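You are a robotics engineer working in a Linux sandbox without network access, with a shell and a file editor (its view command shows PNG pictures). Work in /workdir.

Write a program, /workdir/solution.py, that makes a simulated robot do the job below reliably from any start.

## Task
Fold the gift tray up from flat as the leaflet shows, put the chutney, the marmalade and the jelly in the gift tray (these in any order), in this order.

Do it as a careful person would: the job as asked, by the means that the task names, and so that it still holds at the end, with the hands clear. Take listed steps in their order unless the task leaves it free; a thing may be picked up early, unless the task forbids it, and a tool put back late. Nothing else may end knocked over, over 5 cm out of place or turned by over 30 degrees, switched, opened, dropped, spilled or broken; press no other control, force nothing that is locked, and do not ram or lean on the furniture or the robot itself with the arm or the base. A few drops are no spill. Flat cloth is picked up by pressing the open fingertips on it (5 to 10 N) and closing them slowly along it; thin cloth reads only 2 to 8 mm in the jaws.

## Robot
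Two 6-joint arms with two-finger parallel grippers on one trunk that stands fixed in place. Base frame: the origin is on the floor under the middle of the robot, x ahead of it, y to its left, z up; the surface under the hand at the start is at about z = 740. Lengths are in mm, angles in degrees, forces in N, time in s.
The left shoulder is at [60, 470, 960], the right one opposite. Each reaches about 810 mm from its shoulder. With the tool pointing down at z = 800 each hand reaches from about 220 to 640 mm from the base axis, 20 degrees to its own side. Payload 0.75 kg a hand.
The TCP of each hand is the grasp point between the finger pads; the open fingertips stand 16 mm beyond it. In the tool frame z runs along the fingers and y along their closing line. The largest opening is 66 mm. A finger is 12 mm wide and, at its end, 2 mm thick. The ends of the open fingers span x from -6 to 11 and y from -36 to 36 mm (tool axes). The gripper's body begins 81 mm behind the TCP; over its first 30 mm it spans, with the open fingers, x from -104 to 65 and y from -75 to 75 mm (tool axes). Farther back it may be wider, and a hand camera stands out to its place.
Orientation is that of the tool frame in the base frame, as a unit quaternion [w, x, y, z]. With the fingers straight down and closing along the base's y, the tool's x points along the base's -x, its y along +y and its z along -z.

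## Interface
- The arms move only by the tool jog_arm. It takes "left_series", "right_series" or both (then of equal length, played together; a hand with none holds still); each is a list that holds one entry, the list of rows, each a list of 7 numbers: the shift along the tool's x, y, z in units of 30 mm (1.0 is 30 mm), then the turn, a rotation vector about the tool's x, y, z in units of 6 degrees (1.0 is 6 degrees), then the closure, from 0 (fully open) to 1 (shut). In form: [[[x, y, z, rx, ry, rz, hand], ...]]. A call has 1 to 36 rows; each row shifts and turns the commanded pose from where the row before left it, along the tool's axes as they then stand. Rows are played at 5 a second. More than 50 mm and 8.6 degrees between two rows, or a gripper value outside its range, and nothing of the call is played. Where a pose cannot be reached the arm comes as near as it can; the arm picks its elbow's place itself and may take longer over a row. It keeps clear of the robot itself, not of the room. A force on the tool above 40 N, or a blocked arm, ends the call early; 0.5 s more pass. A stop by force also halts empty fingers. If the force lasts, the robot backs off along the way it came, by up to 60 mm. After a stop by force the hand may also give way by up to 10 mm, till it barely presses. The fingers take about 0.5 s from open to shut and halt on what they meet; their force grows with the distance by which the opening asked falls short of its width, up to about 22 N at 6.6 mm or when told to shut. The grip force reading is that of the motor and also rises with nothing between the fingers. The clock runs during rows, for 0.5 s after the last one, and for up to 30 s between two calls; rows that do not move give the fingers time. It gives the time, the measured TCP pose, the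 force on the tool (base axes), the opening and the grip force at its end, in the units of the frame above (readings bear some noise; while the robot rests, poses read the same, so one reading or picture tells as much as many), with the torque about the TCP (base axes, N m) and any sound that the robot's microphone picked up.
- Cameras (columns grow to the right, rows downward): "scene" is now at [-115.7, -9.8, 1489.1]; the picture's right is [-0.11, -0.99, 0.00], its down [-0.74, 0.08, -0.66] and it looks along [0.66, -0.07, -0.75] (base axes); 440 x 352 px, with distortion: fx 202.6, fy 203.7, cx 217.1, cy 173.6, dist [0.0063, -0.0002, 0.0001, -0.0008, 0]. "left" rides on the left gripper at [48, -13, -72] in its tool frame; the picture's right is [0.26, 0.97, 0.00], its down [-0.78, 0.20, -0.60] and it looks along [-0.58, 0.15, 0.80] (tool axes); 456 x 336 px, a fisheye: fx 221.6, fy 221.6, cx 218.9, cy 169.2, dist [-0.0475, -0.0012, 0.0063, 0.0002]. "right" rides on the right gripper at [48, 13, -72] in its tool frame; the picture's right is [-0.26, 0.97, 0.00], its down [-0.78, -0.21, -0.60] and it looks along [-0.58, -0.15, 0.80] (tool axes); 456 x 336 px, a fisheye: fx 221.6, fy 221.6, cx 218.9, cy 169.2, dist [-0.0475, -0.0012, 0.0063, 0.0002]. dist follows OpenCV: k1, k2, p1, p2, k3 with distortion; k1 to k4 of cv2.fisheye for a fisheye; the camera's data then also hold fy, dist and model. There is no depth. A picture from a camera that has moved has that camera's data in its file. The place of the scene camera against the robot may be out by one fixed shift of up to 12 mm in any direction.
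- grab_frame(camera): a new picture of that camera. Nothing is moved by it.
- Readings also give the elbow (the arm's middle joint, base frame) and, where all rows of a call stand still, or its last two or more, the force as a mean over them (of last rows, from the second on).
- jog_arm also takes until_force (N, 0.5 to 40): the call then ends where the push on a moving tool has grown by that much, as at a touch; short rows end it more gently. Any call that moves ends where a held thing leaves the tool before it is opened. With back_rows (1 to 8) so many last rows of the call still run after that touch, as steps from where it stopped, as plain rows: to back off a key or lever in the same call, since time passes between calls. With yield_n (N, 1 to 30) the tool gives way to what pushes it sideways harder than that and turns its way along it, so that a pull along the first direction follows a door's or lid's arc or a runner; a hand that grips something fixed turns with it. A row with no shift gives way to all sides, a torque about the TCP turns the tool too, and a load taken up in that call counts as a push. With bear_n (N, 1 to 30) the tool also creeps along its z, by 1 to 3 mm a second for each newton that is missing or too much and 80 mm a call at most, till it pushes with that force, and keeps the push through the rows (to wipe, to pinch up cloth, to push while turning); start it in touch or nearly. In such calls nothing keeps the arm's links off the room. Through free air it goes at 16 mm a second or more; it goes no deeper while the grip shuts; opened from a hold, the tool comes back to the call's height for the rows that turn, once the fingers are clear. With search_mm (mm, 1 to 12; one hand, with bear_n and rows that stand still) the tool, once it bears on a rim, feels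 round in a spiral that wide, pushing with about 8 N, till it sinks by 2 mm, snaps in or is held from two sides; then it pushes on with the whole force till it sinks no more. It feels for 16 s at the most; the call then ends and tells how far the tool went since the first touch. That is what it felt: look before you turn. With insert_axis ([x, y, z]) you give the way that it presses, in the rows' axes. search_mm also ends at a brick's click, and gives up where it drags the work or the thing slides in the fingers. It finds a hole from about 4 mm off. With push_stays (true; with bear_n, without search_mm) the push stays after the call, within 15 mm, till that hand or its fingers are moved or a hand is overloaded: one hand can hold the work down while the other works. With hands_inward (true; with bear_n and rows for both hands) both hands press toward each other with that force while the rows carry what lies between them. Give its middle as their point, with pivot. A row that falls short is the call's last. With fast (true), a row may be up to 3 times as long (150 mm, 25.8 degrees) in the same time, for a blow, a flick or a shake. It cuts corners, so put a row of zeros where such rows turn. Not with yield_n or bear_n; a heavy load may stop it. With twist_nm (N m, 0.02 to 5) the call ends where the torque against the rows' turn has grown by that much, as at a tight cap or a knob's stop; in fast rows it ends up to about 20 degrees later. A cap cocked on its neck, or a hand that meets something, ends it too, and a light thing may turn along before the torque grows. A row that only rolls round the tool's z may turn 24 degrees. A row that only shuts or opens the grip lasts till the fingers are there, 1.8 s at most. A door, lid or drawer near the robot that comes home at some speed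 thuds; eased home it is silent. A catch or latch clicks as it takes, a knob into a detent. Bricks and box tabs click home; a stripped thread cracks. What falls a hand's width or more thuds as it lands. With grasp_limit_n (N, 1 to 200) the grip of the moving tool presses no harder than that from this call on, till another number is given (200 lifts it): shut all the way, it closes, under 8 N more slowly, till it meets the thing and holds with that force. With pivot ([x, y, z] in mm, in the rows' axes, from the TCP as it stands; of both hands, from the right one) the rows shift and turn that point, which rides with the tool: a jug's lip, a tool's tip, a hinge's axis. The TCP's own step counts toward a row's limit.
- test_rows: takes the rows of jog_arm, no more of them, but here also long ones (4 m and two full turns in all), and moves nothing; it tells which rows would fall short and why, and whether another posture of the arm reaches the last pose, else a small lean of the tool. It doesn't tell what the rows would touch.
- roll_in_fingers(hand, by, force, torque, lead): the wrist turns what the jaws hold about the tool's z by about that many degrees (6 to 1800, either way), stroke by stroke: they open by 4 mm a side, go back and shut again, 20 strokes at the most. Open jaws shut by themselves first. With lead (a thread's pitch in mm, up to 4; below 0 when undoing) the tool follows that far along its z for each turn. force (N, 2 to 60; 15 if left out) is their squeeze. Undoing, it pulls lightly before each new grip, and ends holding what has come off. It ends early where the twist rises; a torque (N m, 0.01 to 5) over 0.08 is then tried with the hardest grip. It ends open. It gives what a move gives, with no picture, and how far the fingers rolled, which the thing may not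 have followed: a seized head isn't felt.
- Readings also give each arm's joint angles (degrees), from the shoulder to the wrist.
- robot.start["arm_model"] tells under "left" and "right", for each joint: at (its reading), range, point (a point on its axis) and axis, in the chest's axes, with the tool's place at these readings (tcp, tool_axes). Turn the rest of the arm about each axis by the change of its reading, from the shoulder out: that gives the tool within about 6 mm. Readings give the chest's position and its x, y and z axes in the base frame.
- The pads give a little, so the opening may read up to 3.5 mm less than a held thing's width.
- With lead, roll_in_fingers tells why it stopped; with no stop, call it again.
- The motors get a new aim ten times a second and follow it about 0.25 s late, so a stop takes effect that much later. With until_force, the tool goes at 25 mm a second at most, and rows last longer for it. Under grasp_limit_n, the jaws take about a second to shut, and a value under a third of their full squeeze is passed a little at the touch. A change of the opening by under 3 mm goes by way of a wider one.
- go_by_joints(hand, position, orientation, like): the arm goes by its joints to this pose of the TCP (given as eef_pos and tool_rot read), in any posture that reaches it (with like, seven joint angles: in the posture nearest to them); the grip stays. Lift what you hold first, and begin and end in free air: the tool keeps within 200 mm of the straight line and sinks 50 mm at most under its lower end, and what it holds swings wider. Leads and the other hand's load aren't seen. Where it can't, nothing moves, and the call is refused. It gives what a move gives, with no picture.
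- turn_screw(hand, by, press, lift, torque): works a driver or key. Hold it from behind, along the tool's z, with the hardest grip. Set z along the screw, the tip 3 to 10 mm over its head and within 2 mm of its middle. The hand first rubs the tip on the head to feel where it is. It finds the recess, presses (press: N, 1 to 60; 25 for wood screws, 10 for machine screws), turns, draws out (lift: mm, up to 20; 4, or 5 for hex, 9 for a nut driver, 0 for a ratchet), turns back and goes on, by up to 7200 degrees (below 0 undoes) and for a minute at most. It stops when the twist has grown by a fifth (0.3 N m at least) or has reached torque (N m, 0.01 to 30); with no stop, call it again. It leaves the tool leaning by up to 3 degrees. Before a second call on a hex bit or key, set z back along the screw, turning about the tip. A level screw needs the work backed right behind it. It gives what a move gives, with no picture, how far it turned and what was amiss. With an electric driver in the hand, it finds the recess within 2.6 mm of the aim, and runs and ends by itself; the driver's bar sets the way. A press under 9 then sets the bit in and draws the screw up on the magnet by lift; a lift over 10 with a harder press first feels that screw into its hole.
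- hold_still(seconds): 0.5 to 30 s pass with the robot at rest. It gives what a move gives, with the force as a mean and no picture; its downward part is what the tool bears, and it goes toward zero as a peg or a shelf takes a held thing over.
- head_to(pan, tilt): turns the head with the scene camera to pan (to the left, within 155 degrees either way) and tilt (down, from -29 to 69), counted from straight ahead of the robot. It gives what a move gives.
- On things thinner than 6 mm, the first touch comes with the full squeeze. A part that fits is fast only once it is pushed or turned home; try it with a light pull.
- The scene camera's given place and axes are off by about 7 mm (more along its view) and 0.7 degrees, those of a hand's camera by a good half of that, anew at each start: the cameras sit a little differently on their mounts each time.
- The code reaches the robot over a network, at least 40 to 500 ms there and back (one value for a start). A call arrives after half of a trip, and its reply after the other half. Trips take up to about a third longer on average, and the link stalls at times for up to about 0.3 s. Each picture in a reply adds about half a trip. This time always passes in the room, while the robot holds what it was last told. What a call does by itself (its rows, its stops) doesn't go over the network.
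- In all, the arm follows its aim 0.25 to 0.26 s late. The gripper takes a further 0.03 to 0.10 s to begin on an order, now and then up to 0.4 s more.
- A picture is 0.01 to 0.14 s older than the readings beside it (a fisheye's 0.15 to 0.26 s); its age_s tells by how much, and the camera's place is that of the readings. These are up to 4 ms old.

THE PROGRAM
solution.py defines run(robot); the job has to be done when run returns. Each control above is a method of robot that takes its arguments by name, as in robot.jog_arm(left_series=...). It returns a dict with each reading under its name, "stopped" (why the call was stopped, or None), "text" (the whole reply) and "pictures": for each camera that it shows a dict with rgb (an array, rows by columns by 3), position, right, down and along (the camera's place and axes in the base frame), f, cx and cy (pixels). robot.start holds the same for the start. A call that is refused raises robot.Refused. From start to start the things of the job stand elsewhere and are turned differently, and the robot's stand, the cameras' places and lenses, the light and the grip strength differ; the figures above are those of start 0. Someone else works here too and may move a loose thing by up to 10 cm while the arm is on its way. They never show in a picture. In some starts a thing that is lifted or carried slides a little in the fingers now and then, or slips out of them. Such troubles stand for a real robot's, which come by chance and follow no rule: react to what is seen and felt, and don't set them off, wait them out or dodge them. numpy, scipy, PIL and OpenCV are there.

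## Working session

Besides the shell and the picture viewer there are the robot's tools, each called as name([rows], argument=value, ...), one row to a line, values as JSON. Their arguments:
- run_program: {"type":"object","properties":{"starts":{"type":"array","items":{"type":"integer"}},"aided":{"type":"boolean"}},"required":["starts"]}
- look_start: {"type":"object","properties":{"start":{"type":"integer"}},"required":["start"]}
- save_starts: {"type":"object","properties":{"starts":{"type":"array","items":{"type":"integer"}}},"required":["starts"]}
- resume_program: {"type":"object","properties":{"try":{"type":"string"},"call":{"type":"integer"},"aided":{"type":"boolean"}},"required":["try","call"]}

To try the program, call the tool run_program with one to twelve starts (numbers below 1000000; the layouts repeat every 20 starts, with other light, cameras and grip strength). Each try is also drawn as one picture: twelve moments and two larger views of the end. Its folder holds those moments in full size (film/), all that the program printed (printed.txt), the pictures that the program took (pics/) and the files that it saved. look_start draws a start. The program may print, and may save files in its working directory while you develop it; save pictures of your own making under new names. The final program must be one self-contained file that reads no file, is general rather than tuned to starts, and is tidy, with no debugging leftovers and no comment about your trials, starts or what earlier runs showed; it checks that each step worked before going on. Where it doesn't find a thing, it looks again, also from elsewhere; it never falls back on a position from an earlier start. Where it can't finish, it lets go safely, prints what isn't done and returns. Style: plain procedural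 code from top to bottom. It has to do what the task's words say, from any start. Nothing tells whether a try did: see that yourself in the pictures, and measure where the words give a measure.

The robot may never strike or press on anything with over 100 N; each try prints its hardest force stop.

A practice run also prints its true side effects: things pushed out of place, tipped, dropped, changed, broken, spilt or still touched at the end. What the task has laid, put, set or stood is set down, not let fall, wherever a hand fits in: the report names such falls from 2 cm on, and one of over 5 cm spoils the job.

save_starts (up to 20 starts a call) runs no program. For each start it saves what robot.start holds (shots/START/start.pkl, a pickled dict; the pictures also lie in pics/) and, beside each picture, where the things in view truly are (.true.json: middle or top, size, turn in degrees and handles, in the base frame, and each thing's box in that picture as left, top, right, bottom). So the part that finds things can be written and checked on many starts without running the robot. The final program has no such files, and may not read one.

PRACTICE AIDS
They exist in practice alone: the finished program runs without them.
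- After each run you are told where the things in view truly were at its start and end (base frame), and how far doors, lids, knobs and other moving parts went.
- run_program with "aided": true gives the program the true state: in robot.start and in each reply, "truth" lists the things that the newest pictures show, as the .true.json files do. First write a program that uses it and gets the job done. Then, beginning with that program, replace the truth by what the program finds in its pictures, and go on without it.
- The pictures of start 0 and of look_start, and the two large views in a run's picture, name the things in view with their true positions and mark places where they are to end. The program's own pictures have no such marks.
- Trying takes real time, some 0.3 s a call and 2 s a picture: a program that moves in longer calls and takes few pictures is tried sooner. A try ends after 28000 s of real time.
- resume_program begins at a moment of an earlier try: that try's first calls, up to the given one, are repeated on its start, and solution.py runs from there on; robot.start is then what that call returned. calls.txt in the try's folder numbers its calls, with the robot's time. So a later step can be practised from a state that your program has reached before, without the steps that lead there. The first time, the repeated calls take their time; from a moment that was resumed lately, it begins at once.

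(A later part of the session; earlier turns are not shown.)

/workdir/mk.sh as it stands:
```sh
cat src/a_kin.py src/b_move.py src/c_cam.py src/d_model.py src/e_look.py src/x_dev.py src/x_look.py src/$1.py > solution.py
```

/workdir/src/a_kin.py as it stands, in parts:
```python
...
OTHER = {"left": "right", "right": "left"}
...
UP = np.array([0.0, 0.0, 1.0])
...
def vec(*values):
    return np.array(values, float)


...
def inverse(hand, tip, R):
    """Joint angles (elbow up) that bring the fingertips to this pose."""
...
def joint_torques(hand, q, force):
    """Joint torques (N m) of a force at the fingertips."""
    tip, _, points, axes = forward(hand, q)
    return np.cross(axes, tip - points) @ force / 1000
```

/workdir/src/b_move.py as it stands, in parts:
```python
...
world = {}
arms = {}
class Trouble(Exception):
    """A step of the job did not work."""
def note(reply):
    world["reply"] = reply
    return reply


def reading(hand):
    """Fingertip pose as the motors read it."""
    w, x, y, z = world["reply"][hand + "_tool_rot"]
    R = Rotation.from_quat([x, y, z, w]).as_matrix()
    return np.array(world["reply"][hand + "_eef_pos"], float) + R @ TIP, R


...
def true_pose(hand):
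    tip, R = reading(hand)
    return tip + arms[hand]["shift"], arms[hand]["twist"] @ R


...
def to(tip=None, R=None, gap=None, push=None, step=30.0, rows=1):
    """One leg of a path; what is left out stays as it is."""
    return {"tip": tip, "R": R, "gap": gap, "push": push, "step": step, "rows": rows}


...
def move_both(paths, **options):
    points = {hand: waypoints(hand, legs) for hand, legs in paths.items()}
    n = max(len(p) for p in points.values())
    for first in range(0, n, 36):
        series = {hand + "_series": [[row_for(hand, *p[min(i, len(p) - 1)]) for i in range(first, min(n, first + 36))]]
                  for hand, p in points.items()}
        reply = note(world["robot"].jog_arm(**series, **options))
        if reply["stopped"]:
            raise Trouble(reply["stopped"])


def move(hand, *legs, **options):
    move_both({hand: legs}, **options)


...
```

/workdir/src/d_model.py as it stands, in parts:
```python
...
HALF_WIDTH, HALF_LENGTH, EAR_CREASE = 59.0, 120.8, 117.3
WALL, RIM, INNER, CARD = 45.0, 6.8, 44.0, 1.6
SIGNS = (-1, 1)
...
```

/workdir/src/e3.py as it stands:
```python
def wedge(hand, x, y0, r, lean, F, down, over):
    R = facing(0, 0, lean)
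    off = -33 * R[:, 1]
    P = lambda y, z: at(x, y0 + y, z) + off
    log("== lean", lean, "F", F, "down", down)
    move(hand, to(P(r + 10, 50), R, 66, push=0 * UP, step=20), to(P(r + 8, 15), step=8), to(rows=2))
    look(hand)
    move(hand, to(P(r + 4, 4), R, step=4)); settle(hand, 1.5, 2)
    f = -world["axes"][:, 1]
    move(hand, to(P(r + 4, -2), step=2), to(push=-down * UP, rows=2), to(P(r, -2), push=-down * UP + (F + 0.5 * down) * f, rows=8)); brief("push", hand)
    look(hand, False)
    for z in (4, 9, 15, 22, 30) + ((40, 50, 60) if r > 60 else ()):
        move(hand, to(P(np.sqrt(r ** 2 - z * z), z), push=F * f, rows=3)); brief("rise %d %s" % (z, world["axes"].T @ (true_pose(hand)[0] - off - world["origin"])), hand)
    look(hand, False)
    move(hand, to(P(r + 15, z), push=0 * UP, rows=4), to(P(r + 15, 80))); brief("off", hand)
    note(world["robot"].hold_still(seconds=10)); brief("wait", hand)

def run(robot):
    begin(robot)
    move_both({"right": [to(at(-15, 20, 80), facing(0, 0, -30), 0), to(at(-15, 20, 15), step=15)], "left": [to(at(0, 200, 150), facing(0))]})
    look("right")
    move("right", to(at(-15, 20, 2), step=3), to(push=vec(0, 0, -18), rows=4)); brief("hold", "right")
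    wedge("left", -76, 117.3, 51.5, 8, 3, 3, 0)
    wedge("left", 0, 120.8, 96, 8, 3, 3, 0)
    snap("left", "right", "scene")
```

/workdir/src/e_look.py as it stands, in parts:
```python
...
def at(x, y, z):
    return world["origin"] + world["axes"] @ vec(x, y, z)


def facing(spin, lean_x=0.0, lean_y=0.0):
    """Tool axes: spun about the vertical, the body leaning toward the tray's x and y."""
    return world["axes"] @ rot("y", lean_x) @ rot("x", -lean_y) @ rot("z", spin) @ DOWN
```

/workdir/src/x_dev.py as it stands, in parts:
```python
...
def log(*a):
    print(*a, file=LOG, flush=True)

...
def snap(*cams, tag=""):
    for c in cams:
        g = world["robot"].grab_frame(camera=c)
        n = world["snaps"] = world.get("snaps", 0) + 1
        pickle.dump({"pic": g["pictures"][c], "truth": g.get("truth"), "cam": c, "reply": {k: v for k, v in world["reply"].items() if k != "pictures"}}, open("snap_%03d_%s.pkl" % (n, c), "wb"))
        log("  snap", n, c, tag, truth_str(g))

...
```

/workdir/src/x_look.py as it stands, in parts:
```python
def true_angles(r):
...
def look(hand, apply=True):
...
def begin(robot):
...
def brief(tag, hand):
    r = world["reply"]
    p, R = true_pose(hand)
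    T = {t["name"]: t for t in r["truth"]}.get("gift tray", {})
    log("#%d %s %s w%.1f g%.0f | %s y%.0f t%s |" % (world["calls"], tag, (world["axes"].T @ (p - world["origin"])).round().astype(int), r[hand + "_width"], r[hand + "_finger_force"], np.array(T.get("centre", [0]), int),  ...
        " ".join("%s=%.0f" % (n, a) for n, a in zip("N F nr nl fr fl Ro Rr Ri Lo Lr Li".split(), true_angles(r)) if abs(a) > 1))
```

```bash
cd /workdir && python3 - <<'E'
s=open('src/b_move.py').read()
s=s.replace('''        if reply["stopped"]:
            raise Trouble(reply["stopped"])
''','''        if reply["stopped"]:
            for hand in paths:
                tip, R = reading(hand)
                arms[hand].update(command=(tip, R), goal=true_pose(hand), q=inverse(hand, tip, R), push=np.zeros(3))
            return reply["stopped"]
''').replace('''    move_both({hand: legs}, **options)''','''    return move_both({hand: legs}, **options)''')
open('src/b_move.py','w').write(s)
s=open('src/e3.py').read()
s=s.replace("vec(0, 0, -18)","vec(0, 0, -12)")
s=s.replace('''    look(hand, False)
    for z in (4,''','''    move(hand, to(P(r, 0), push=F * f, rows=8)); brief("ease", hand)
    look(hand, False)
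    for z in (4,''')
s=s.replace('''    begin(robot)
''','''    import os; log(os.getcwd())
    begin(robot)
''')
open('src/e3.py','w').write(s)
E
sh mk.sh e3
```

```text
(no output)
```

run_program(starts=[7], aided=true)

```text
start 7: the program ran to its end; ended at 72 s after 41 calls; force stops 0; side effects: gift tray is still touched; picture: runs/011_start7/film.png
truly, at the start (base frame, mm): gift tray middle [373.0, -82.0, 741.0], turned -87.0 degrees; chutney middle [445.0, 258.0, 771.0], turned -23.0 degrees; gift tray inside top [377.0, -82.0, 743.0], turned -87.0 degrees; marmalade middle [546.0, -201.0, 771.0], turned 76.0 degrees; jelly middle [421.0, -435.0, 771.0], turned 110.0 degrees; gift tray right inner wall middle [384.0, -276.0, 741.0], turned to -0.0 degrees (shut 90.0, open 0.0); gift tray right wall top middle [383.0, -251.0, 741.0], turned to -0.0 degrees (shut 90.0, open 0.0); gift tray right back ear middle [461.0, -220.0, 741.0], turned to -0.0 degrees (shut 90.0, open 0.0); gift tray right outer wall middle [381.0, -225.0, 741.0], turned to 0.0 degrees (shut 90.0, open 0.0); gift tray left wall top middle [362.0, 87.0, 741.0], turned to -0.0 degrees (shut 90.0, open 0.0); gift tray left inner wall middle [361.0, 113.0, 741.0], turned to -0.0 degrees (shut 90.0, open 0.0); gift tray left outer wall middle [364.0, 61.0, 741.0], turned to 0.0 degrees (shut 90.0, open 0.0); gift tray left front ear middle [284.0, 56.0, 741.0], turned to -0.0 degrees (shut 90.0, open 0.0); gift tray right front ear middle [301.0, -229.0, 741.0], turned to 0.0 degrees (shut 90.0, open 0.0); gift tray left back ear middle [444.0, 66.0, 741.0], turned to 0.0 degrees (shut 90.0, open 0.0); gift tray front wall middle [291.0, -87.0, 741.0],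 turned to -0.0 degrees (shut 90.0, open 0.0)
truly, at the end (base frame, mm): gift tray middle [374.0, -79.0, 741.0], turned -86.0 degrees; chutney middle [445.0, 258.0, 771.0], turned -23.0 degrees; gift tray inside top [378.0, -79.0, 743.0], turned -86.0 degrees; marmalade middle [546.0, -201.0, 771.0], turned 76.0 degrees; jelly middle [421.0, -435.0, 771.0], turned 110.0 degrees; gift tray front wall middle [292.0, -84.0, 741.0], turned to 0.0 degrees (shut 90.0, open 0.0); gift tray back wall middle [455.0, -74.0, 742.0], turned to 0.0 degrees (shut 90.0, open 0.0); gift tray left inner wall middle [362.0, 115.0, 743.0], turned to 1.1 degrees (shut 90.0, open 0.0); gift tray left wall top middle [363.0, 90.0, 742.0], turned to 0.9 degrees (shut 90.0, open 0.0); gift tray left outer wall middle [365.0, 64.0, 742.0], turned to 0.1 degrees (shut 90.0, open 0.0); gift tray left back ear middle [445.0, 68.0, 742.0], turned to 0.0 degrees (shut 90.0, open 0.0); gift tray left front ear middle [285.0, 58.0, 745.0], turned to 8.8 degrees (shut 90.0, open 0.0); gift tray right outer wall middle [383.0, -222.0, 742.0], turned to 0.0 degrees (shut 90.0, open 0.0); gift tray right front ear middle [303.0, -227.0, 742.0], turned to 0.0 degrees (shut 90.0, open 0.0); gift tray right back ear middle [463.0, -217.0, 742.0], turned to 0.0 degrees (shut 90.0, open 0.0); gift tray right wall top middle [385.0, -248.0, 742.0], turned to -0.0 degrees (shut 90.0, open 0.0)
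truly, parts that move: gift tray right inner wall turns from 90 (shut) to 0 (open) degrees: -0 at the start, -0 to -0 on the way, -0 at the end; gift tray right wall top turns from 90 (shut) to 0 (open) degrees: -0 at the start, -0 to -0 on the way, -0 at the end; gift tray right back ear turns from 90 (shut) to 0 (open) degrees: -0 at the start, -0 to -0 on the way, 0 at the end; gift tray right outer wall turns from 90 (shut) to 0 (open) degrees: 0 at the start, 0 to 0 on the way, 0 at the end; gift tray left wall top turns from 90 (shut) to 0 (open) degrees: -0 at the start, -0 to 1.6 on the way, 0.9 at the end; gift tray left inner wall turns from 90 (shut) to 0 (open) degrees: -0 at the start, -0 to 1.2 on the way, 1.1 at the end; gift tray left outer wall turns from 90 (shut) to 0 (open) degrees: 0 at the start, 0 to 3.3 on the way, 0.1 at the end; gift tray left front ear turns from 90 (shut) to 0 (open) degrees: -0 at the start, -0 to 28.2 on the way, 8.8 at the end
```

```bash
cd /workdir && d=$(ls -d runs/* | tail -1); sed 's/shift.*tips//' $d/log.txt | cut -c1-200
```

```text
/workdir/runs/011_start7
  look 1 right  [-11.7  11.7  18.9] [-11.7  11.7  18.9]
#4 hold [-11  21   4] w0.0 g26 | [373 -81 741] y3 t0 | 
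== lean 8 F 3 down 3
  look 2 left  [-77.  105.6  22.6] [-76.6 171.2  16.1]
#7 push [-76 139   7] w66.1 g0 | [373 -80 741] y3 t0 | 
#8 ease [-76 134   9] w66.0 g0 | [373 -80 741] y4 t0 | 
  look 3 left  [-77.1 102.9  13.1] [-76.2 168.2   3.4]
#9 rise 4 [-73.3 168.7   4.7] [-74 136   9] w66.0 g0 | [373 -80 741] y4 t0 | 
#10 rise 9 [-73.1 168.6   6.7] [-74 136  11] w66.0 g0 | [373 -80 741] y4 t0 | nl=3
#11 rise 15 [-73.2 167.5  12.7] [-74 135  17] w66.0 g0 | [373 -80 741] y4 t0 | nl=9
#12 rise 22 [-73.5 165.6  20.5] [-74 133  25] w66.0 g0 | [373 -80 741] y4 t0 | nl=18
#13 rise 30 [-73.7 161.5  29.4] [-74 129  34] w66.0 g0 | [373 -80 741] y4 t0 | nl=28
  look 4 left  [-76.1  97.1  34.3] [-75.7 162.6  25.8]
#14 off [-77 149  85] w66.0 g0 | [373 -80 741] y4 t0 | nl=9
#15 wait [-75 148  88] w66.0 g0 | [374 -80 741] y4 t0 | nl=9
== lean 8 F 3 down 3
  look 5 left  [ -6.9 162.8  24.8] [ -6.1 228.4  17.2]
#20 push [  2 186   9] w66.0 g0 | [374 -80 741] y4 t0 | nl=9
#21 ease [  1 181  11] w66.0 g1 | [374 -80 741] y4 t0 | nl=9
  look 6 left  [  0.  147.9  14.4] [  0.4 213.2   4.9]
#22 rise 4 [  0.4 214.2   6.5] [  0 182  11] w66.0 g0 | [374 -80 741] y4 t0 | nl=9
#23 rise 9 [  0.7 214.3   8.4] [  1 182  13] w66.0 g0 | [374 -80 741] y4 t0 | nl=9 Lo=2
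#24 rise 15 [ -0.6 213.9  13.9] [ -1 181  18] w66.0 g0 | [374 -80 741] y4 t0 | nl=9 Lo=3 Lr=2 Li=1
#25 rise 22 [ -5.9 206.6  22.2] [ -6 174  27] w66.0 g0 | [374 -80 741] y4 t0 | nl=9 Li=1
#26 rise 30 [ -6.1 202.6  30.5] [ -6 170  35] w66.0 g0 | [374 -80 741] y4 t0 | nl=9 Li=1
#27 rise 40 [ -5.  200.2  39.8] [ -5 168  44] w66.0 g0 | [374 -80 741] y4 t0 | nl=9 Li=1
#28 rise 50 [ -6.1 195.3  49.4] [ -6 163  54] w66.0 g0 | [374 -80 741] y4 t0 | nl=9 Li=1
#29 rise 60 [ -6.5 186.5  60.2] [ -7 154  65] w66.0 g0 | [374 -80 741] y4 t0 | nl=9 Li=1
  look 7 left  [ -0.5 119.3  72.2] [ -2.2 184.5  62. ]
#30 off [ -2 200  84] w66.0 g0 | [374 -80 741] y4 t0 | nl=9 Li=1
#31 wait [  0 199  87] w66.0 g0 | [374 -79 741] y4 t0 | nl=9 Li=1
  snap 8 left  tray [374 -79 741] y4 t0 | N 0 F 0 | L ears 9 0 end 0 1 1 | R ears 0 0 end 0 0 ?
  snap 9 right  tray [374 -79 741] y4 t0 | N 0 F 0 | L ears 9 0 end 0 1 1 | R ears 0 0 end 0 0 ?
  snap 10 scene  tray [374 -79 741] y4 t0 | N 0 F 0 | L ears 9 0 end 0 1 1 | R ears 0 0 end 0 0 ?
```

```bash
cd /workdir && sed -i 's/45.0, 6.8, 44.0, 1.6/45.0, 6.8, 44.0, 3.0/' src/d_model.py && cat > src/e4.py <<'E'

def pad(hand):
    """outer finger's pad edge in tray axes"""
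    p, R = true_pose(hand)
    return world["axes"].T @ (p + world["sgn"] * 33 * R[:, 1] - world["origin"])

def ear_lift(hand, x, top=32):
    R = facing(0, 0, 5); world["sgn"] = 1
    off = -33 * R[:, 1]; y0, r = 117.3, 51.5
    P = lambda y, z: at(x, y0 + y, z) + off
    move(hand, to(P(r + 10, 50), R, 66, push=0 * UP, step=20), to(P(r + 8, 15), step=8), to(rows=2))
    look(hand)
    f = -world["axes"][:, 1]
    move(hand, to(P(r + 4, 4), R, step=4), to(P(r + 4, -2), step=2), to(push=-3 * UP, rows=2), to(P(r, -2), push=-3 * UP + 7 * f, rows=8)); brief("push %s" % pad(hand), hand)
    look(hand, False)
    move(hand, to(P(r, 0), push=4 * f, rows=5))
    for a in np.linspace(0, top, 4)[1:]:
        move(hand, to(P(r * np.cos(np.radians(a)), r * np.sin(np.radians(a))), push=4 * f, rows=4)); brief("rise %d %s" % (a, pad(hand)), hand)
    move(hand, to(P(r + 15, 30), push=0 * UP, rows=4)); brief("off", hand)
    return P

def run_a():
    P = ear_lift("left", -76, 45)
    R = facing(0, 0, 20)
    P = lambda a, r: at(-76, 117.3 + r * np.cos(np.radians(a)) + 1.5 * np.sin(np.radians(a)), 1.5 + r * np.sin(np.radians(a))) - 33 * R[:, 1]
    move("left", to(P(5, 65), R, step=6))
    a0 = 10
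    for a in (60, 90, 110, 130, 150):
        move("left", *[to(P(b, 38), step=5) for b in np.linspace(a0, a, 6)], to(rows=3)); brief("to %d %s" % (a, pad("left")), "left")
        a0 = a - 50
        move("left", *[to(P(b, 38), step=8) for b in np.linspace(a, a0, 4)]); brief("back %s" % pad("left"), "left")
    note(world["robot"].hold_still(seconds=20)); brief("wait", "left")

def wall_lift(hand, lean, down, F0, F, rows):
    log("== lean", lean, "down", down, "F0", F0, "F", F)
    R = facing(90, -lean, 15); world["sgn"] = 1
    R = facing(90, -lean, 0)
    off = -33 * R[:, 1]; r = 45
    P = lambda x, z: at(-59 - x, 45, z) + off
    f = world["axes"][:, 0]
    move(hand, to(P(r + 10, 50), R, 66, push=0 * UP, step=20), to(P(r + 8, 15), step=8), to(rows=2))
    look(hand)
    move(hand, to(P(r + 4, 4), R, step=4), to(P(r + 4, -2), step=2), to(push=-down * UP, rows=2)); brief("down %s" % pad(hand), hand)
    move_both({hand: [to(P(r, -2), push=-down * UP + F0 * f, rows=8)], OTHER[hand]: [to(push=-14 * UP - 0.5 * F * f, rows=8)]}); brief("push %s" % pad(hand), hand)
    look(hand, False)
    move(hand, to(P(r, -1), push=F * f, rows=rows)); brief("ease %s" % pad(hand), hand)
    for a in (6, 12, 20, 35):
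        c, s = np.cos(np.radians(a)), np.sin(np.radians(a))
        move(hand, to(P(r * c, r * s), push=F * f, rows=rows)); brief("rise %d %s" % (a, pad(hand)), hand)
        if pad(hand)[0] > -85: break
    move_both({hand: [to(P(r + 15, 40), push=0 * UP, rows=4)], OTHER[hand]: [to(push=-14 * UP, rows=4)]}); brief("off", hand)

def run(robot):
    import os; n = int(os.getcwd().split("start")[-1]) // 20
    begin(robot)
    hold, R = ((-15, 20), facing(0, 0, -30)) if n == 0 else ((20, 0), facing(90, 0, -42))
    move_both({"right": [to(at(*hold, 80), R, 0), to(at(*hold, 15), step=15)], "left": [to(at(0, 200, 150), facing(0))]})
    look("right")
    move("right", to(at(*hold, 3), step=3), to(push=vec(0, 0, -13), rows=4)); brief("hold", "right")
    if n == 0: run_a()
    if n == 1:
        for a in ((3, 6, 12, 6, 3), (3, 8, 16, 9, 3), (3, 8, 18, 12, 3)): wall_lift("left", *a)
    if n == 2:
        for a in ((-5, 6, 12, 6, 1), (-5, 8, 16, 9, 1), (10, 8, 16, 9, 1)): wall_lift("left", *a)
    snap("left", "right", "scene")
E
sh mk.sh e4
```

```text
(no output)
```

run_program(starts=[7,27,47], aided=true)

```text
start 7: the program ran to its end; ended at 75 s after 29 calls; force stops 0; side effects: gift tray is still touched; gift tray left front ear is still touched; picture: runs/012_start7/film.png
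truly, at the start (base frame, mm): gift tray middle [373.0, -82.0, 741.0], turned -87.0 degrees; chutney middle [445.0, 258.0, 771.0], turned -23.0 degrees; gift tray inside top [377.0, -82.0, 743.0], turned -87.0 degrees; marmalade middle [546.0, -201.0, 771.0], turned 76.0 degrees; jelly middle [421.0, -435.0, 771.0], turned 110.0 degrees; gift tray right inner wall middle [384.0, -276.0, 741.0], turned to -0.0 degrees (shut 90.0, open 0.0); gift tray right wall top middle [383.0, -251.0, 741.0], turned to -0.0 degrees (shut 90.0, open 0.0); gift tray right back ear middle [461.0, -220.0, 741.0], turned to -0.0 degrees (shut 90.0, open 0.0); gift tray right outer wall middle [381.0, -225.0, 741.0], turned to 0.0 degrees (shut 90.0, open 0.0); gift tray left wall top middle [362.0, 87.0, 741.0], turned to -0.0 degrees (shut 90.0, open 0.0); gift tray left inner wall middle [361.0, 113.0, 741.0], turned to -0.0 degrees (shut 90.0, open 0.0); gift tray left outer wall middle [364.0, 61.0, 741.0], turned to 0.0 degrees (shut 90.0, open 0.0); gift tray left front ear middle [284.0, 56.0, 741.0], turned to -0.0 degrees (shut 90.0, open 0.0); gift tray right front ear middle [301.0, -229.0, 741.0], turned to 0.0 degrees (shut 90.0, open 0.0); gift tray left back ear middle [444.0, 66.0, 741.0], turned to 0.0 degrees (shut 90.0, open 0.0); gift tray front wall middle [291.0, -87.0, 741.0], turned to -0.0 degrees (shut 90.0, open 0.0)
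truly, at the end (base frame, mm): gift tray middle [374.0, -80.0, 741.0], turned -86.0 degrees; chutney middle [445.0, 258.0, 771.0], turned -23.0 degrees; marmalade middle [546.0, -201.0, 771.0], turned 76.0 degrees; jelly middle [421.0, -435.0, 771.0], turned 110.0 degrees; gift tray left front ear middle [286.0, 31.0, 767.0], turned to 92.7 degrees (shut 90.0, open 0.0); gift tray front wall middle [292.0, -85.0, 741.0], turned to 0.0 degrees (shut 90.0, open 0.0); gift tray back wall middle [455.0, -75.0, 742.0], turned to 0.0 degrees (shut 90.0, open 0.0); gift tray left outer wall middle [365.0, 63.0, 742.0], turned to 0.0 degrees (shut 90.0, open 0.0); gift tray left wall top middle [363.0, 89.0, 742.0], turned to -0.0 degrees (shut 90.0, open 0.0); gift tray left inner wall middle [361.0, 114.0, 742.0], turned to -0.0 degrees (shut 90.0, open 0.0); gift tray left back ear middle [445.0, 68.0, 742.0], turned to 0.0 degrees (shut 90.0, open 0.0); gift tray right outer wall middle [383.0, -223.0, 742.0], turned to 0.1 degrees (shut 90.0, open 0.0); gift tray right front ear middle [303.0, -228.0, 742.0], turned to 0.0 degrees (shut 90.0, open 0.0); gift tray right back ear middle [463.0, -218.0, 742.0], turned to 0.0 degrees (shut 90.0, open 0.0); gift tray right wall top middle [384.0, -249.0, 742.0], turned to -0.0 degrees (shut 90.0, open 0.0); gift tray right inner wall middle [386.0, -274.0, 742.0], turned to -0.0 degrees (shut 90.0, open 0.0)
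truly, parts that move: gift tray right inner wall turns from 90 (shut) to 0 (open) degrees: -0 at the start, -0 to -0 on the way, -0 at the end; gift tray right wall top turns from 90 (shut) to 0 (open) degrees: -0 at the start, -0 to -0 on the way, -0 at the end; gift tray right back ear turns from 90 (shut) to 0 (open) degrees: -0 at the start, -0 to -0 on the way, 0 at the end; gift tray right outer wall turns from 90 (shut) to 0 (open) degrees: 0 at the start, 0 to 0.1 on the way, 0.1 at the end; gift tray left wall top turns from 90 (shut) to 0 (open) degrees: -0 at the start, -0 to -0 on the way, -0 at the end; gift tray left inner wall turns from 90 (shut) to 0 (open) degrees: -0 at the start, -0 to -0 on the way, -0 at the end; gift tray left outer wall turns from 90 (shut) to 0 (open) degrees: 0 at the start, 0 to 0 on the way, 0 at the end; gift tray left front ear turns from 90 (shut) to 0 (open) degrees: -0 at the start, -0 to 156.3 on the way, 92.7 at the end

start 27: the program ran to its end; ended at 49 s after 32 calls; force stops 1, the hardest at 40 N; side effects: gift tray is still touched; picture: runs/012_start27/film.png
truly, at the start (base frame, mm): gift tray middle [373.0, -82.0, 741.0], turned -87.0 degrees; chutney middle [445.0, 258.0, 771.0], turned -23.0 degrees; gift tray inside top [377.0, -82.0, 743.0], turned -87.0 degrees; marmalade middle [546.0, -201.0, 771.0], turned 76.0 degrees; jelly middle [421.0, -435.0, 771.0], turned 110.0 degrees; gift tray left outer wall middle [364.0, 61.0, 741.0], turned to 0.0 degrees (shut 90.0, open 0.0); gift tray left wall top middle [362.0, 87.0, 741.0], turned to -0.0 degrees (shut 90.0, open 0.0); gift tray left inner wall middle [361.0, 113.0, 741.0], turned to -0.0 degrees (shut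 90.0, open 0.0); gift tray left front ear middle [284.0, 56.0, 741.0], turned to -0.0 degrees (shut 90.0, open 0.0); gift tray left back ear middle [444.0, 66.0, 741.0], turned to 0.0 degrees (shut 90.0, open 0.0); gift tray front wall middle [291.0, -87.0, 741.0], turned to -0.0 degrees (shut 90.0, open 0.0); gift tray back wall middle [454.0, -77.0, 741.0], turned to -0.0 degrees (shut 90.0, open 0.0); gift tray right inner wall middle [384.0, -276.0, 741.0], turned to -0.0 degrees (shut 90.0, open 0.0); gift tray right wall top middle [383.0, -251.0, 741.0], turned to -0.0 degrees (shut 90.0, open 0.0); gift tray right outer wall middle [381.0, -225.0, 741.0], turned to 0.0 degrees (shut 90.0, open 0.0); gift tray right back ear middle [461.0, -220.0, 741.0], turned to -0.0 degrees (shut 90.0, open 0.0)
truly, at the end (base frame, mm): gift tray middle [380.0, -64.0, 741.0], turned -91.0 degrees; gift tray inside top [384.0, -65.0, 743.0], turned -91.0 degrees; marmalade middle [546.0, -201.0, 771.0], turned 76.0 degrees; jelly middle [421.0, -435.0, 771.0], turned 110.0 degrees; gift tray back wall middle [461.0, -65.0, 742.0], turned to 0.4 degrees (shut 90.0, open 0.0); gift tray front wall middle [298.0, -64.0, 742.0], turned to 0.1 degrees (shut 90.0, open 0.0); gift tray left front ear middle [301.0, 79.0, 742.0], turned to 0.6 degrees (shut 90.0, open 0.0); gift tray right outer wall middle [378.0, -208.0, 742.0], turned to 0.4 degrees (shut 90.0, open 0.0); gift tray left outer wall middle [381.0, 79.0, 742.0], turned to 0.4 degrees (shut 90.0, open 0.0); gift tray right back ear middle [458.0, -208.0, 742.0], turned to 0.1 degrees (shut 90.0, open 0.0); gift tray right wall top middle [378.0, -234.0, 742.0], turned to -0.0 degrees (shut 90.0, open 0.0); gift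 tray left wall top middle [382.0, 105.0, 742.0], turned to -0.0 degrees (shut 90.0, open 0.0); gift tray right front ear middle [298.0, -207.0, 742.0], turned to 0.4 degrees (shut 90.0, open 0.0); gift tray left inner wall middle [382.0, 130.0, 742.0], turned to -0.0 degrees (shut 90.0, open 0.0); gift tray right inner wall middle [378.0, -259.0, 742.0], turned to -0.0 degrees (shut 90.0, open 0.0); leaflet middle [753.0, -91.0, 873.0], turned -106.0 degrees
truly, parts that move: gift tray left outer wall turns from 90 (shut) to 0 (open) degrees: 0 at the start, 0 to 0.7 on the way, 0.4 at the end; gift tray left wall top turns from 90 (shut) to 0 (open) degrees: -0 at the start, -0 to -0 on the way, -0 at the end; gift tray left inner wall turns from 90 (shut) to 0 (open) degrees: -0 at the start, -0 to -0 on the way, -0 at the end; gift tray left front ear turns from 90 (shut) to 0 (open) degrees: -0 at the start, -0 to 0.6 on the way, 0.6 at the end; gift tray left back ear turns from 90 (shut) to 0 (open) degrees: 0 at the start, 0 to 0.8 on the way, 0.8 at the end; gift tray front wall turns from 90 (shut) to 0 (open) degrees: -0 at the start, -0 to 0.1 on the way, 0.1 at the end; gift tray back wall turns from 90 (shut) to 0 (open) degrees: -0 at the start, -0 to 0.4 on the way, 0.4 at the end; gift tray right inner wall turns from 90 (shut) to 0 (open) degrees: -0 at the start, -0 to -0 on the way, -0 at the end

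start 47: the program crashed; ended at 35 s after 19 calls; force stops 1, the hardest at 40 N; side effects: gift tray is still touched; picture: runs/012_start47/film.png
truly, at the start (base frame, mm): gift tray middle [373.0, -82.0, 741.0], turned -86.0 degrees; chutney middle [445.0, 259.0, 771.0], turned -23.0 degrees; gift tray inside top [377.0, -81.0, 743.0], turned -86.0 degrees; marmalade middle [546.0, -201.0, 771.0], turned 76.0 degrees; jelly middle [421.0, -435.0, 771.0], turned 110.0 degrees; gift tray left outer wall middle [364.0, 62.0, 741.0], turned to 0.0 degrees (shut 90.0, open 0.0); gift tray right outer wall middle [381.0, -225.0, 741.0], turned to 0.0 degrees (shut 90.0, open 0.0); gift tray right wall top middle [383.0, -251.0, 741.0], turned to -0.0 degrees (shut 90.0, open 0.0); gift tray left wall top middle [362.0, 87.0, 741.0], turned to -0.0 degrees (shut 90.0, open 0.0); gift tray right front ear middle [301.0, -229.0, 741.0], turned to 0.0 degrees (shut 90.0, open 0.0); gift tray right inner wall middle [385.0, -276.0, 741.0], turned to -0.0 degrees (shut 90.0, open 0.0); gift tray left front ear middle [284.0, 56.0, 741.0], turned to -0.0 degrees (shut 90.0, open 0.0); gift tray left inner wall middle [361.0, 113.0, 741.0], turned to -0.0 degrees (shut 90.0, open 0.0); gift tray left back ear middle [444.0, 66.0, 741.0], turned to 0.0 degrees (shut 90.0, open 0.0); gift tray right back ear middle [462.0, -219.0, 741.0], turned to -0.0 degrees (shut 90.0, open 0.0); gift tray front wall middle [291.0, -87.0, 741.0], turned to -0.0 degrees (shut 90.0, open 0.0)
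truly, at the end (base frame, mm): gift tray middle [375.0, -73.0, 741.0], turned -89.0 degrees; chutney middle [445.0, 259.0, 771.0], turned -23.0 degrees; gift tray inside top [379.0, -73.0, 743.0], turned -89.0 degrees; marmalade middle [546.0, -201.0, 771.0], turned 76.0 degrees; jelly middle [421.0, -435.0, 771.0], turned 110.0 degrees; gift tray back wall middle [456.0, -72.0, 742.0], turned to 0.1 degrees (shut 90.0, open 0.0); gift tray left outer wall middle [373.0, 71.0, 742.0], turned to 0.3 degrees (shut 90.0, open 0.0); gift tray left back ear middle [453.0, 71.0, 742.0], turned to 0.1 degrees (shut 90.0, open 0.0); gift tray left wall top middle [372.0, 96.0, 742.0], turned to -0.0 degrees (shut 90.0, open 0.0); gift tray front wall middle [293.0, -74.0, 742.0], turned to 0.2 degrees (shut 90.0, open 0.0); gift tray left front ear middle [292.0, 69.0, 742.0], turned to 0.0 degrees (shut 90.0, open 0.0); gift tray left inner wall middle [372.0, 122.0, 742.0], turned to -0.0 degrees (shut 90.0, open 0.0); gift tray right outer wall middle [377.0, -216.0, 742.0], turned to 0.3 degrees (shut 90.0, open 0.0); gift tray right back ear middle [457.0, -215.0, 742.0], turned to 0.0 degrees (shut 90.0, open 0.0); gift tray right wall top middle [377.0, -242.0, 742.0], turned to -0.0 degrees (shut 90.0, open 0.0); gift tray right front ear middle [296.0, -217.0, 742.0], turned to 0.0 degrees (shut 90.0, open 0.0)
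truly, parts that move: gift tray left outer wall turns from 90 (shut) to 0 (open) degrees: 0 at the start, 0 to 0.3 on the way, 0.3 at the end; gift tray right outer wall turns from 90 (shut) to 0 (open) degrees: 0 at the start, 0 to 0.5 on the way, 0.3 at the end; gift tray right wall top turns from 90 (shut) to 0 (open) degrees: -0 at the start, -0 to -0 on the way, -0 at the end; gift tray left wall top turns from 90 (shut) to 0 (open) degrees: -0 at the start, -0 to -0 on the way, -0 at the end; gift tray right front ear turns from 90 (shut) to 0 (open) degrees: 0 at the start, 0 to 0 on the way, 0 at the end; gift tray right inner wall turns from 90 (shut) to 0 (open) degrees: -0 at the start, -0 to -0 on the way, -0 at the end; gift tray left front ear turns from 90 (shut) to 0 (open) degrees: -0 at the start, -0 to -0 on the way, 0 at the end; gift tray left inner wall turns from 90 (shut) to 0 (open) degrees: -0 at the start, -0 to -0 on the way, -0 at the end
Traceback (most recent call last):
  File "solution.py", line 574, in run
    for a in ((-5, 6, 12, 6, 1), (-5, 8, 16, 9, 1), (10, 8, 16, 9, 1)): wall_lift("left", *a)
                                                                        ~~~~~~~~~^^^^^^^^^^^^
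  File "solution.py", line 556, in wall_lift
    move(hand, to(P(r, -1), push=F * f, rows=rows)); brief("ease %s" % pad(hand), hand)
    ~~~~^^^^^^^^^^^^^^^^^^^^^^^^^^^^^^^^^^^^^^^^^^^
  File "solution.py", line 178, in move
    return move_both({hand: legs}, **options)
  File "solution.py", line 169, in move_both
    reply = note(world["robot"].jog_arm(**series, **options))
                 ~~~~~~~~~~~~~~~~~~~~~~^^^^^^^^^^^^^^^^^^^^^
Refused: row 1 steps farther than a row can; nothing moved
```

```bash
cd /workdir && for d in $(ls -d runs/* | tail -3); do echo $d; sed 's/shift.*tips//; s/\] \[[-0-9 ]*\] w66.. g[0-9]*/]/' $d/log.txt | grep -v snap | cut -c1-200; done
```

```text
runs/012_start27
  look 1 right  [24.1 -8.9 21.2] [24.1 -8.9 21.2]
#4 hold [26  2  9] w0.0 g26 | [375 -77 741] y3 t0 | 
== lean 3 down 6 F0 12 F 6
  look 2 left  [-46.3  38.9  19.2] [-111.8   38.5   11.6]
#6 down [-107.8   45.7    0.5] [-75  46   2] w65.6 g0 | [376 -77 741] y3 t0 | 
   !! 7 ['stops so far: 1, the hardest at 40 N', 'stopped in row 8 (right hand): the force on the tool passed its limit at 40 N (the readings are from after the stop); the commanded pose is now the me
#7 push [-91.6  46.5   1.3] | [386 -75 741] y0 t0 | 
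  look 3 left  [-40.   45.7   3.7] [-105.7   40.7    0.4]
   !! 8 ['stops so far: 1, the hardest at 40 N']
#8 ease [-64.7  50.7  12.4] | [386 -75 741] y0 t0 | 
   !! 9 ['stops so far: 1, the hardest at 40 N']
#9 rise 6 [-66.   52.3  16.7] | [386 -75 741] y0 t0 | 
   !! 10 ['stops so far: 1, the hardest at 40 N']
#10 off [-90  40  53] w66.0 g0 | [387 -75 741] y0 t0 | 
== lean 3 down 8 F0 16 F 9
   !! 11 ['stops so far: 1, the hardest at 40 N']
  look 4 left  [-47.6  35.2  31.1] [-113.5   35.5   27.3]
   !! 12 ['stops so far: 1, the hardest at 40 N']
#12 down [-111.6   42.1   -0. ] | [387 -75 741] y0 t0 | 
   !! 13 ['stops so far: 1, the hardest at 40 N']
#13 push [-8.2 84.4  4.2] | [385 -70 742] y-1 t0 | 
  look 5 left  [56.1 86.5 15.8] [-8.7 75.9  9. ]
   !! 14 ['stops so far: 1, the hardest at 40 N']
#14 ease [-45.4  60.2  12.2] | [383 -69 741] y-1 t0 | 
   !! 15 ['stops so far: 1, the hardest at 40 N']
#15 rise 6 [-46.2  61.   18. ] | [383 -69 741] y-1 t0 | 
   !! 16 ['stops so far: 1, the hardest at 40 N']
#16 off [-89  38  53] w66.0 g0 | [384 -68 741] y-1 t0 | 
== lean 3 down 8 F0 18 F 12
   !! 17 ['stops so far: 1, the hardest at 40 N']
  look 6 left  [-48.1  35.3  32.4] [-114.    36.    28.4]
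   !! 18 ['stops so far: 1, the hardest at 40 N']
#18 down [-109.5   36.7    4.8] | [384 -68 741] y-1 t0 | 
   !! 19 ['stops so far: 1, the hardest at 40 N']
#19 push [ 0.6 87.7  6.9] | [380 -65 741] y-1 t0 | 
  look 7 left  [68.9 93.6 17.1] [ 4.1 82.8 10.8]
   !! 20 ['stops so far: 1, the hardest at 40 N']
#20 ease [-32.2  64.9  12.7] | [379 -65 741] y-1 t0 | 
   !! 21 ['stops so far: 1, the hardest at 40 N']
#21 rise 6 [-32.2  64.7  20.9] | [379 -65 741] y-1 t0 | 
   !! 22 ['stops so far: 1, the hardest at 40 N']
#22 off [-90  39  53] w66.0 g0 | [380 -65 741] y-1 t0 | 
runs/012_start47
  look 1 right  [26.3 -5.7 19.1] [26.3 -5.7 19.1]
#4 hold [26  2  7] w0.0 g17 | [374 -79 741] y4 t0 | 
== lean -5 down 6 F0 12 F 6
  look 2 left  [-48.1  44.9   7.7] [-114.    42.9    9.7]
#6 down [-106.8   41.     9.9] [-74  41   7] w64.5 g0 | [375 -79 741] y4 t0 | 
   !! 7 ['stops so far: 1, the hardest at 40 N', 'stopped in row 8 (right hand): the force on the tool passed its limit at 40 N (the readings are from after the stop); the commanded pose is now the me
#7 push [-83.5  42.8  10.3] | [375 -78 741] y3 t0 | 
  look 3 left  [-20.9  42.4   6.2] [-86.6  38.9  11.7]
   !! 8 ['stops so far: 1, the hardest at 40 N']
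#8 ease [-77.5  43.7  12.4] | [373 -78 741] y3 t0 | 
   !! 9 ['stops so far: 1, the hardest at 40 N']
#9 rise 6 [-76.6  46.8  16.5] | [373 -78 741] y3 t0 | 
   !! 10 ['stops so far: 1, the hardest at 40 N']
#10 off [-96  38  48] w66.0 g0 | [373 -78 741] y3 t0 | 
== lean -5 down 8 F0 16 F 9
   !! 11 ['stops so far: 1, the hardest at 40 N']
  look 4 left  [-56.7  37.1  21.4] [-122.5   38.3   26.1]
   !! 12 ['stops so far: 1, the hardest at 40 N']
#12 down [-116.2   34.2    9.1] | [374 -77 741] y3 t0 | 
   !! 13 ['stops so far: 1, the hardest at 40 N']
#13 push [-12.4  70.4   6.8] [20 75  6] w65.5 g0 | [375 -73 741] y1 t0 | 
  look 5 left  [47.4 74.   6.1] [-16.9  62.6  10.3]
runs/012_start7
  look 1 right  [-8.1 10.8 18.7] [-8.1 10.8 18.7]
#4 hold [-12  21   4] w0.0 g25 | [373 -81 741] y3 t0 | 
  look 2 left  [-76.9 106.3  21.5] [-76.7 172.2  18.4]
#6 push [-76.  171.6   4.8] | [373 -81 741] y3 t0 | 
  look 3 left  [-77.1 107.1  12. ] [-76.7 172.9   6.4]
#8 rise 15 [-76.3 166.2  11.3] | [373 -81 741] y4 t0 | nl=7
#9 rise 30 [-76.4 163.3  23.4] | [373 -81 741] y4 t0 | nl=20
#10 rise 45 [-76.5 154.4  39.1] | [373 -81 741] y4 t0 | nl=38
#11 off [-76 151  33] w66.0 g0 | [373 -81 741] y4 t0 | nl=15
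#13 to 60 [-73.4 138.4  34.8] | [373 -81 741] y4 t0 | nl=53
#14 back [-75.4 156.1   8.1] | [373 -81 741] y4 t0 | nl=25
#15 to 90 [-73.6 120.2  40. ] | [373 -81 741] y4 t0 | nl=79
#16 back [-74.1 148.1  24.6] | [373 -81 741] y4 t0 | nl=39
#17 to 110 [-73.1 106.3  38.1] | [373 -81 741] y4 t0 | nl=104
#18 back [-75.3 137.8  34.1] | [373 -81 741] y4 t0 | nl=54
#19 to 130 [-73.5  94.   32.4] | [374 -81 741] y4 t0 | nl=129
#20 back [-75.3 125.7  38.3] | [374 -81 741] y4 t0 | nl=70
#21 to 150 [-74.4  83.2  22.2] | [374 -80 741] y4 t0 | nl=156
#22 back [-75.9 112.3  37.6] | [374 -80 741] y4 t0 | nl=94
#23 wait [-75  82  51] w66.0 g0 | [374 -80 741] y4 t0 | nl=93
```

```bash
cd /workdir && cat > src/e5.py <<'E'

def pad(hand, sgn=1):
    p, R = true_pose(hand)
    return world["axes"].T @ (p + sgn * world["reply"][hand + "_width"] / 2 * R[:, 1] - world["origin"])

def b2(tag, hand):
    r = world["reply"]
    T = {t["name"]: t for t in r["truth"]}
    g = T.get("gift tray", {})
    log("#%d %s %s f%s h%s | %s y%.0f |" % (world["calls"], tag, pad(hand), (world["axes"].T @ np.array(r[hand + "_force"])).round().astype(int), (world["axes"].T @ np.array(r[OTHER[hand] + "_force"])).round().astype(int), np.array(g.get("centre", [0]), int), g.get("yaw", 0) % 180 - 90),
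        " ".join("%s=%.1f" % (n, a) for n, a in zip("N F nr nl fr fl Ro Rr Ri Lo Lr Li".split(), true_angles(r)) if abs(a) > 0.9))

def touch(hand, where, force):
    """where: z -> tip goal"""
    move(hand, to(where(4), step=4), to(where(-6), step=2), to(rows=2))
    z = true_pose(hand)[0][2] - where(0)[2]
    move(hand, to(where(z), push=-force * UP, rows=2))
    arms[hand]["way"] = np.sign(joint_torques(hand, arms[hand]["q"], -UP))
    return z

def wall_lift(hand, lean, F, rows, y=45):
    log("== lean", lean, "F", F)
    R = facing(90, -lean, 0)
    off = -33 * R[:, 1]; r = 45
    P = lambda x, z: at(-59 - x, y, z) + off
    f = world["axes"][:, 0]
    move(hand, to(P(r + 10, 50), R, 66, push=0 * UP, step=20), to(P(r + 6, 15), step=8), to(rows=2))
    look(hand)
    z0 = touch(hand, lambda z: P(r + 4, z), 6); b2("down %.1f" % z0, hand)
    look(hand, False)
    move(hand, to(P(r, z0), push=-6 * UP + F * f, rows=5)); b2("push", hand)
    for d in (3, 1):
        move(hand, to(push=-d * UP + F * f, rows=5)); b2("ease %d" % d, hand)
    look(hand, False)
    for a in (3, 6, 10, 15, 22, 35):
        c, s = np.cos(np.radians(a)), np.sin(np.radians(a))
        move(hand, to(P(r * c, z0 + r * s), push=F * f, rows=rows)); b2("rise %d" % a, hand)
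        if pad(hand)[0] > -90: break
    move(hand, to(P(r + 15, 40), push=0 * UP, rows=6)); b2("off", hand)

def run(robot):
    import os; n = int(os.getcwd().split("start")[-1]) // 20
    begin(robot)
    hold, R = (35, 15), facing(90, 10, -35)
    move_both({"right": [to(at(*hold, 80), R, 0), to(at(*hold, 15), step=15)], "left": [to(at(0, 200, 150), facing(0))]})
    look("right")
    z = touch("right", lambda z: at(*hold, 3 + z), 16); move("right", to(rows=2)); b2("hold %.1f" % z, "right")
    for a in (((4, 4, 2), (4, 6, 2), (4, 8, 2)), ((8, 5, 1), (8, 7, 1), (8, 9, 1)))[n]:
        wall_lift("left", *a)
        if true_angles(world["reply"])[0] > 3: break
    snap("left", "right", "scene")
E
sed -i 's/    extra = reply\["text"\].split("head pan, tilt")\[-1\].split("\\n")\[1:\]/    extra = [l[:110] for l in reply["text"].split("head pan, tilt")[-1].split("\\n")[1:] if not l.startswith("stops so far")]/' src/x_dev.py; grep -n "extra =" src/x_dev.py; sh mk.sh e5
```

```text
31:    extra = [l[:110] for l in reply["text"].split("head pan, tilt")[-1].split("\n")[1:] if not l.startswith("stops so far")]
```

run_program(starts=[7,27], aided=true)

```text
start 7: the program ran to its end; ended at 69 s after 54 calls; force stops 1, the hardest at 40 N; side effects: none; picture: runs/013_start7/film.png
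truly, at the start (base frame, mm): gift tray middle [373.0, -82.0, 741.0], turned -87.0 degrees; chutney middle [445.0, 258.0, 771.0], turned -23.0 degrees; gift tray inside top [377.0, -82.0, 743.0], turned -87.0 degrees; marmalade middle [546.0, -201.0, 771.0], turned 76.0 degrees; jelly middle [421.0, -435.0, 771.0], turned 110.0 degrees; gift tray right inner wall middle [384.0, -276.0, 741.0], turned to -0.0 degrees (shut 90.0, open 0.0); gift tray right wall top middle [383.0, -251.0, 741.0], turned to -0.0 degrees (shut 90.0, open 0.0); gift tray right back ear middle [461.0, -220.0, 741.0], turned to -0.0 degrees (shut 90.0, open 0.0); gift tray right outer wall middle [381.0, -225.0, 741.0], turned to 0.0 degrees (shut 90.0, open 0.0); gift tray left wall top middle [362.0, 87.0, 741.0], turned to -0.0 degrees (shut 90.0, open 0.0); gift tray left inner wall middle [361.0, 113.0, 741.0], turned to -0.0 degrees (shut 90.0, open 0.0); gift tray left outer wall middle [364.0, 61.0, 741.0], turned to 0.0 degrees (shut 90.0, open 0.0); gift tray left front ear middle [284.0, 56.0, 741.0], turned to -0.0 degrees (shut 90.0, open 0.0); gift tray right front ear middle [301.0, -229.0, 741.0], turned to 0.0 degrees (shut 90.0, open 0.0); gift tray left back ear middle [444.0, 66.0, 741.0], turned to 0.0 degrees (shut 90.0, open 0.0); gift tray front wall middle [291.0, -87.0, 741.0], turned to -0.0 degrees (shut 90.0, open 0.0)
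truly, at the end (base frame, mm): gift tray middle [394.0, -85.0, 741.0], turned -91.0 degrees; chutney middle [445.0, 258.0, 771.0], turned -23.0 degrees; gift tray inside top [398.0, -85.0, 743.0], turned -91.0 degrees; jelly middle [421.0, -435.0, 771.0], turned 110.0 degrees; gift tray back wall middle [476.0, -86.0, 742.0], turned to 0.7 degrees (shut 90.0, open 0.0); gift tray front wall middle [312.0, -83.0, 742.0], turned to 0.5 degrees (shut 90.0, open 0.0); gift tray left front ear middle [316.0, 60.0, 742.0], turned to 0.2 degrees (shut 90.0, open 0.0); gift tray left outer wall middle [396.0, 59.0, 742.0], turned to 0.6 degrees (shut 90.0, open 0.0); gift tray left back ear middle [476.0, 57.0, 742.0], turned to 0.5 degrees (shut 90.0, open 0.0); gift tray right outer wall middle [392.0, -228.0, 742.0], turned to 0.3 degrees (shut 90.0, open 0.0); gift tray right back ear middle [472.0, -229.0, 742.0], turned to 0.5 degrees (shut 90.0, open 0.0); gift tray left wall top middle [396.0, 85.0, 742.0], turned to -0.1 degrees (shut 90.0, open 0.0); gift tray right wall top middle [392.0, -254.0, 742.0], turned to -0.1 degrees (shut 90.0, open 0.0); gift tray left inner wall middle [397.0, 110.0, 742.0], turned to -0.0 degrees (shut 90.0, open 0.0); gift tray right front ear middle [312.0, -226.0, 742.0], turned to 0.2 degrees (shut 90.0, open 0.0); gift tray right inner wall middle [391.0, -279.0, 742.0], turned to -0.0 degrees (shut 90.0, open 0.0)
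truly, parts that move: gift tray right inner wall turns from 90 (shut) to 0 (open) degrees: -0 at the start, -0 to -0 on the way, -0 at the end; gift tray right wall top turns from 90 (shut) to 0 (open) degrees: -0 at the start, -0.1 to -0 on the way, -0.1 at the end; gift tray right back ear turns from 90 (shut) to 0 (open) degrees: -0 at the start, -0 to 0.5 on the way, 0.5 at the end; gift tray right outer wall turns from 90 (shut) to 0 (open) degrees: 0 at the start, 0 to 0.5 on the way, 0.3 at the end; gift tray left wall top turns from 90 (shut) to 0 (open) degrees: -0 at the start, -0.1 to -0 on the way, -0.1 at the end; gift tray left inner wall turns from 90 (shut) to 0 (open) degrees: -0 at the start, -0 to -0 on the way, -0 at the end; gift tray left outer wall turns from 90 (shut) to 0 (open) degrees: 0 at the start, 0 to 0.9 on the way, 0.6 at the end; gift tray left front ear turns from 90 (shut) to 0 (open) degrees: -0 at the start, -0 to 0.2 on the way, 0.2 at the end

start 27: the program ran to its end; ended at 72 s after 57 calls; force stops 0; side effects: gift tray is still touched; picture: runs/013_start27/film.png
truly, at the start (base frame, mm): gift tray middle [373.0, -82.0, 741.0], turned -87.0 degrees; chutney middle [445.0, 258.0, 771.0], turned -23.0 degrees; gift tray inside top [377.0, -82.0, 743.0], turned -87.0 degrees; marmalade middle [546.0, -201.0, 771.0], turned 76.0 degrees; jelly middle [421.0, -435.0, 771.0], turned 110.0 degrees; gift tray left outer wall middle [364.0, 61.0, 741.0], turned to 0.0 degrees (shut 90.0, open 0.0); gift tray left wall top middle [362.0, 87.0, 741.0], turned to -0.0 degrees (shut 90.0, open 0.0); gift tray left inner wall middle [361.0, 113.0, 741.0], turned to -0.0 degrees (shut 90.0, open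 0.0); gift tray left front ear middle [284.0, 56.0, 741.0], turned to -0.0 degrees (shut 90.0, open 0.0); gift tray left back ear middle [444.0, 66.0, 741.0], turned to 0.0 degrees (shut 90.0, open 0.0); gift tray front wall middle [291.0, -87.0, 741.0], turned to -0.0 degrees (shut 90.0, open 0.0); gift tray back wall middle [454.0, -77.0, 741.0], turned to -0.0 degrees (shut 90.0, open 0.0); gift tray right inner wall middle [384.0, -276.0, 741.0], turned to -0.0 degrees (shut 90.0, open 0.0); gift tray right wall top middle [383.0, -251.0, 741.0], turned to -0.0 degrees (shut 90.0, open 0.0); gift tray right outer wall middle [381.0, -225.0, 741.0], turned to 0.0 degrees (shut 90.0, open 0.0); gift tray right back ear middle [461.0, -220.0, 741.0], turned to -0.0 degrees (shut 90.0, open 0.0)
truly, at the end (base frame, mm): gift tray middle [392.0, -85.0, 741.0], turned -91.0 degrees; chutney middle [445.0, 258.0, 771.0], turned -23.0 degrees; gift tray inside top [396.0, -85.0, 743.0], turned -91.0 degrees; jelly middle [421.0, -435.0, 771.0], turned 110.0 degrees; gift tray back wall middle [474.0, -87.0, 742.0], turned to 0.9 degrees (shut 90.0, open 0.0); gift tray front wall middle [310.0, -83.0, 742.0], turned to 0.2 degrees (shut 90.0, open 0.0); gift tray left front ear middle [315.0, 60.0, 742.0], turned to 0.1 degrees (shut 90.0, open 0.0); gift tray left outer wall middle [396.0, 59.0, 742.0], turned to 0.8 degrees (shut 90.0, open 0.0); gift tray left back ear middle [476.0, 56.0, 742.0], turned to 0.5 degrees (shut 90.0, open 0.0); gift tray right outer wall middle [388.0, -228.0, 742.0], turned to 0.4 degrees (shut 90.0, open 0.0); gift tray right back ear middle [469.0, -230.0, 742.0], turned to 0.5 degrees (shut 90.0, open 0.0); gift tray left wall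 top middle [396.0, 84.0, 742.0], turned to -0.0 degrees (shut 90.0, open 0.0); gift tray right wall top middle [388.0, -254.0, 742.0], turned to -0.1 degrees (shut 90.0, open 0.0); gift tray left inner wall middle [397.0, 110.0, 742.0], turned to -0.0 degrees (shut 90.0, open 0.0); gift tray right front ear middle [308.0, -226.0, 742.0], turned to 0.4 degrees (shut 90.0, open 0.0); gift tray right inner wall middle [387.0, -280.0, 742.0], turned to -0.0 degrees (shut 90.0, open 0.0)
truly, parts that move: gift tray left outer wall turns from 90 (shut) to 0 (open) degrees: 0 at the start, 0 to 0.8 on the way, 0.8 at the end; gift tray left wall top turns from 90 (shut) to 0 (open) degrees: -0 at the start, -0.1 to -0 on the way, -0 at the end; gift tray left inner wall turns from 90 (shut) to 0 (open) degrees: -0 at the start, -0 to -0 on the way, -0 at the end; gift tray left front ear turns from 90 (shut) to 0 (open) degrees: -0 at the start, -0 to 0.2 on the way, 0.1 at the end; gift tray left back ear turns from 90 (shut) to 0 (open) degrees: 0 at the start, 0 to 0.5 on the way, 0.5 at the end; gift tray front wall turns from 90 (shut) to 0 (open) degrees: -0 at the start, -0 to 7.8 on the way, 0.2 at the end; gift tray back wall turns from 90 (shut) to 0 (open) degrees: -0 at the start, -0 to 3.7 on the way, 0.9 at the end; gift tray right inner wall turns from 90 (shut) to 0 (open) degrees: -0 at the start, -0 to -0 on the way, -0 at the end
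```

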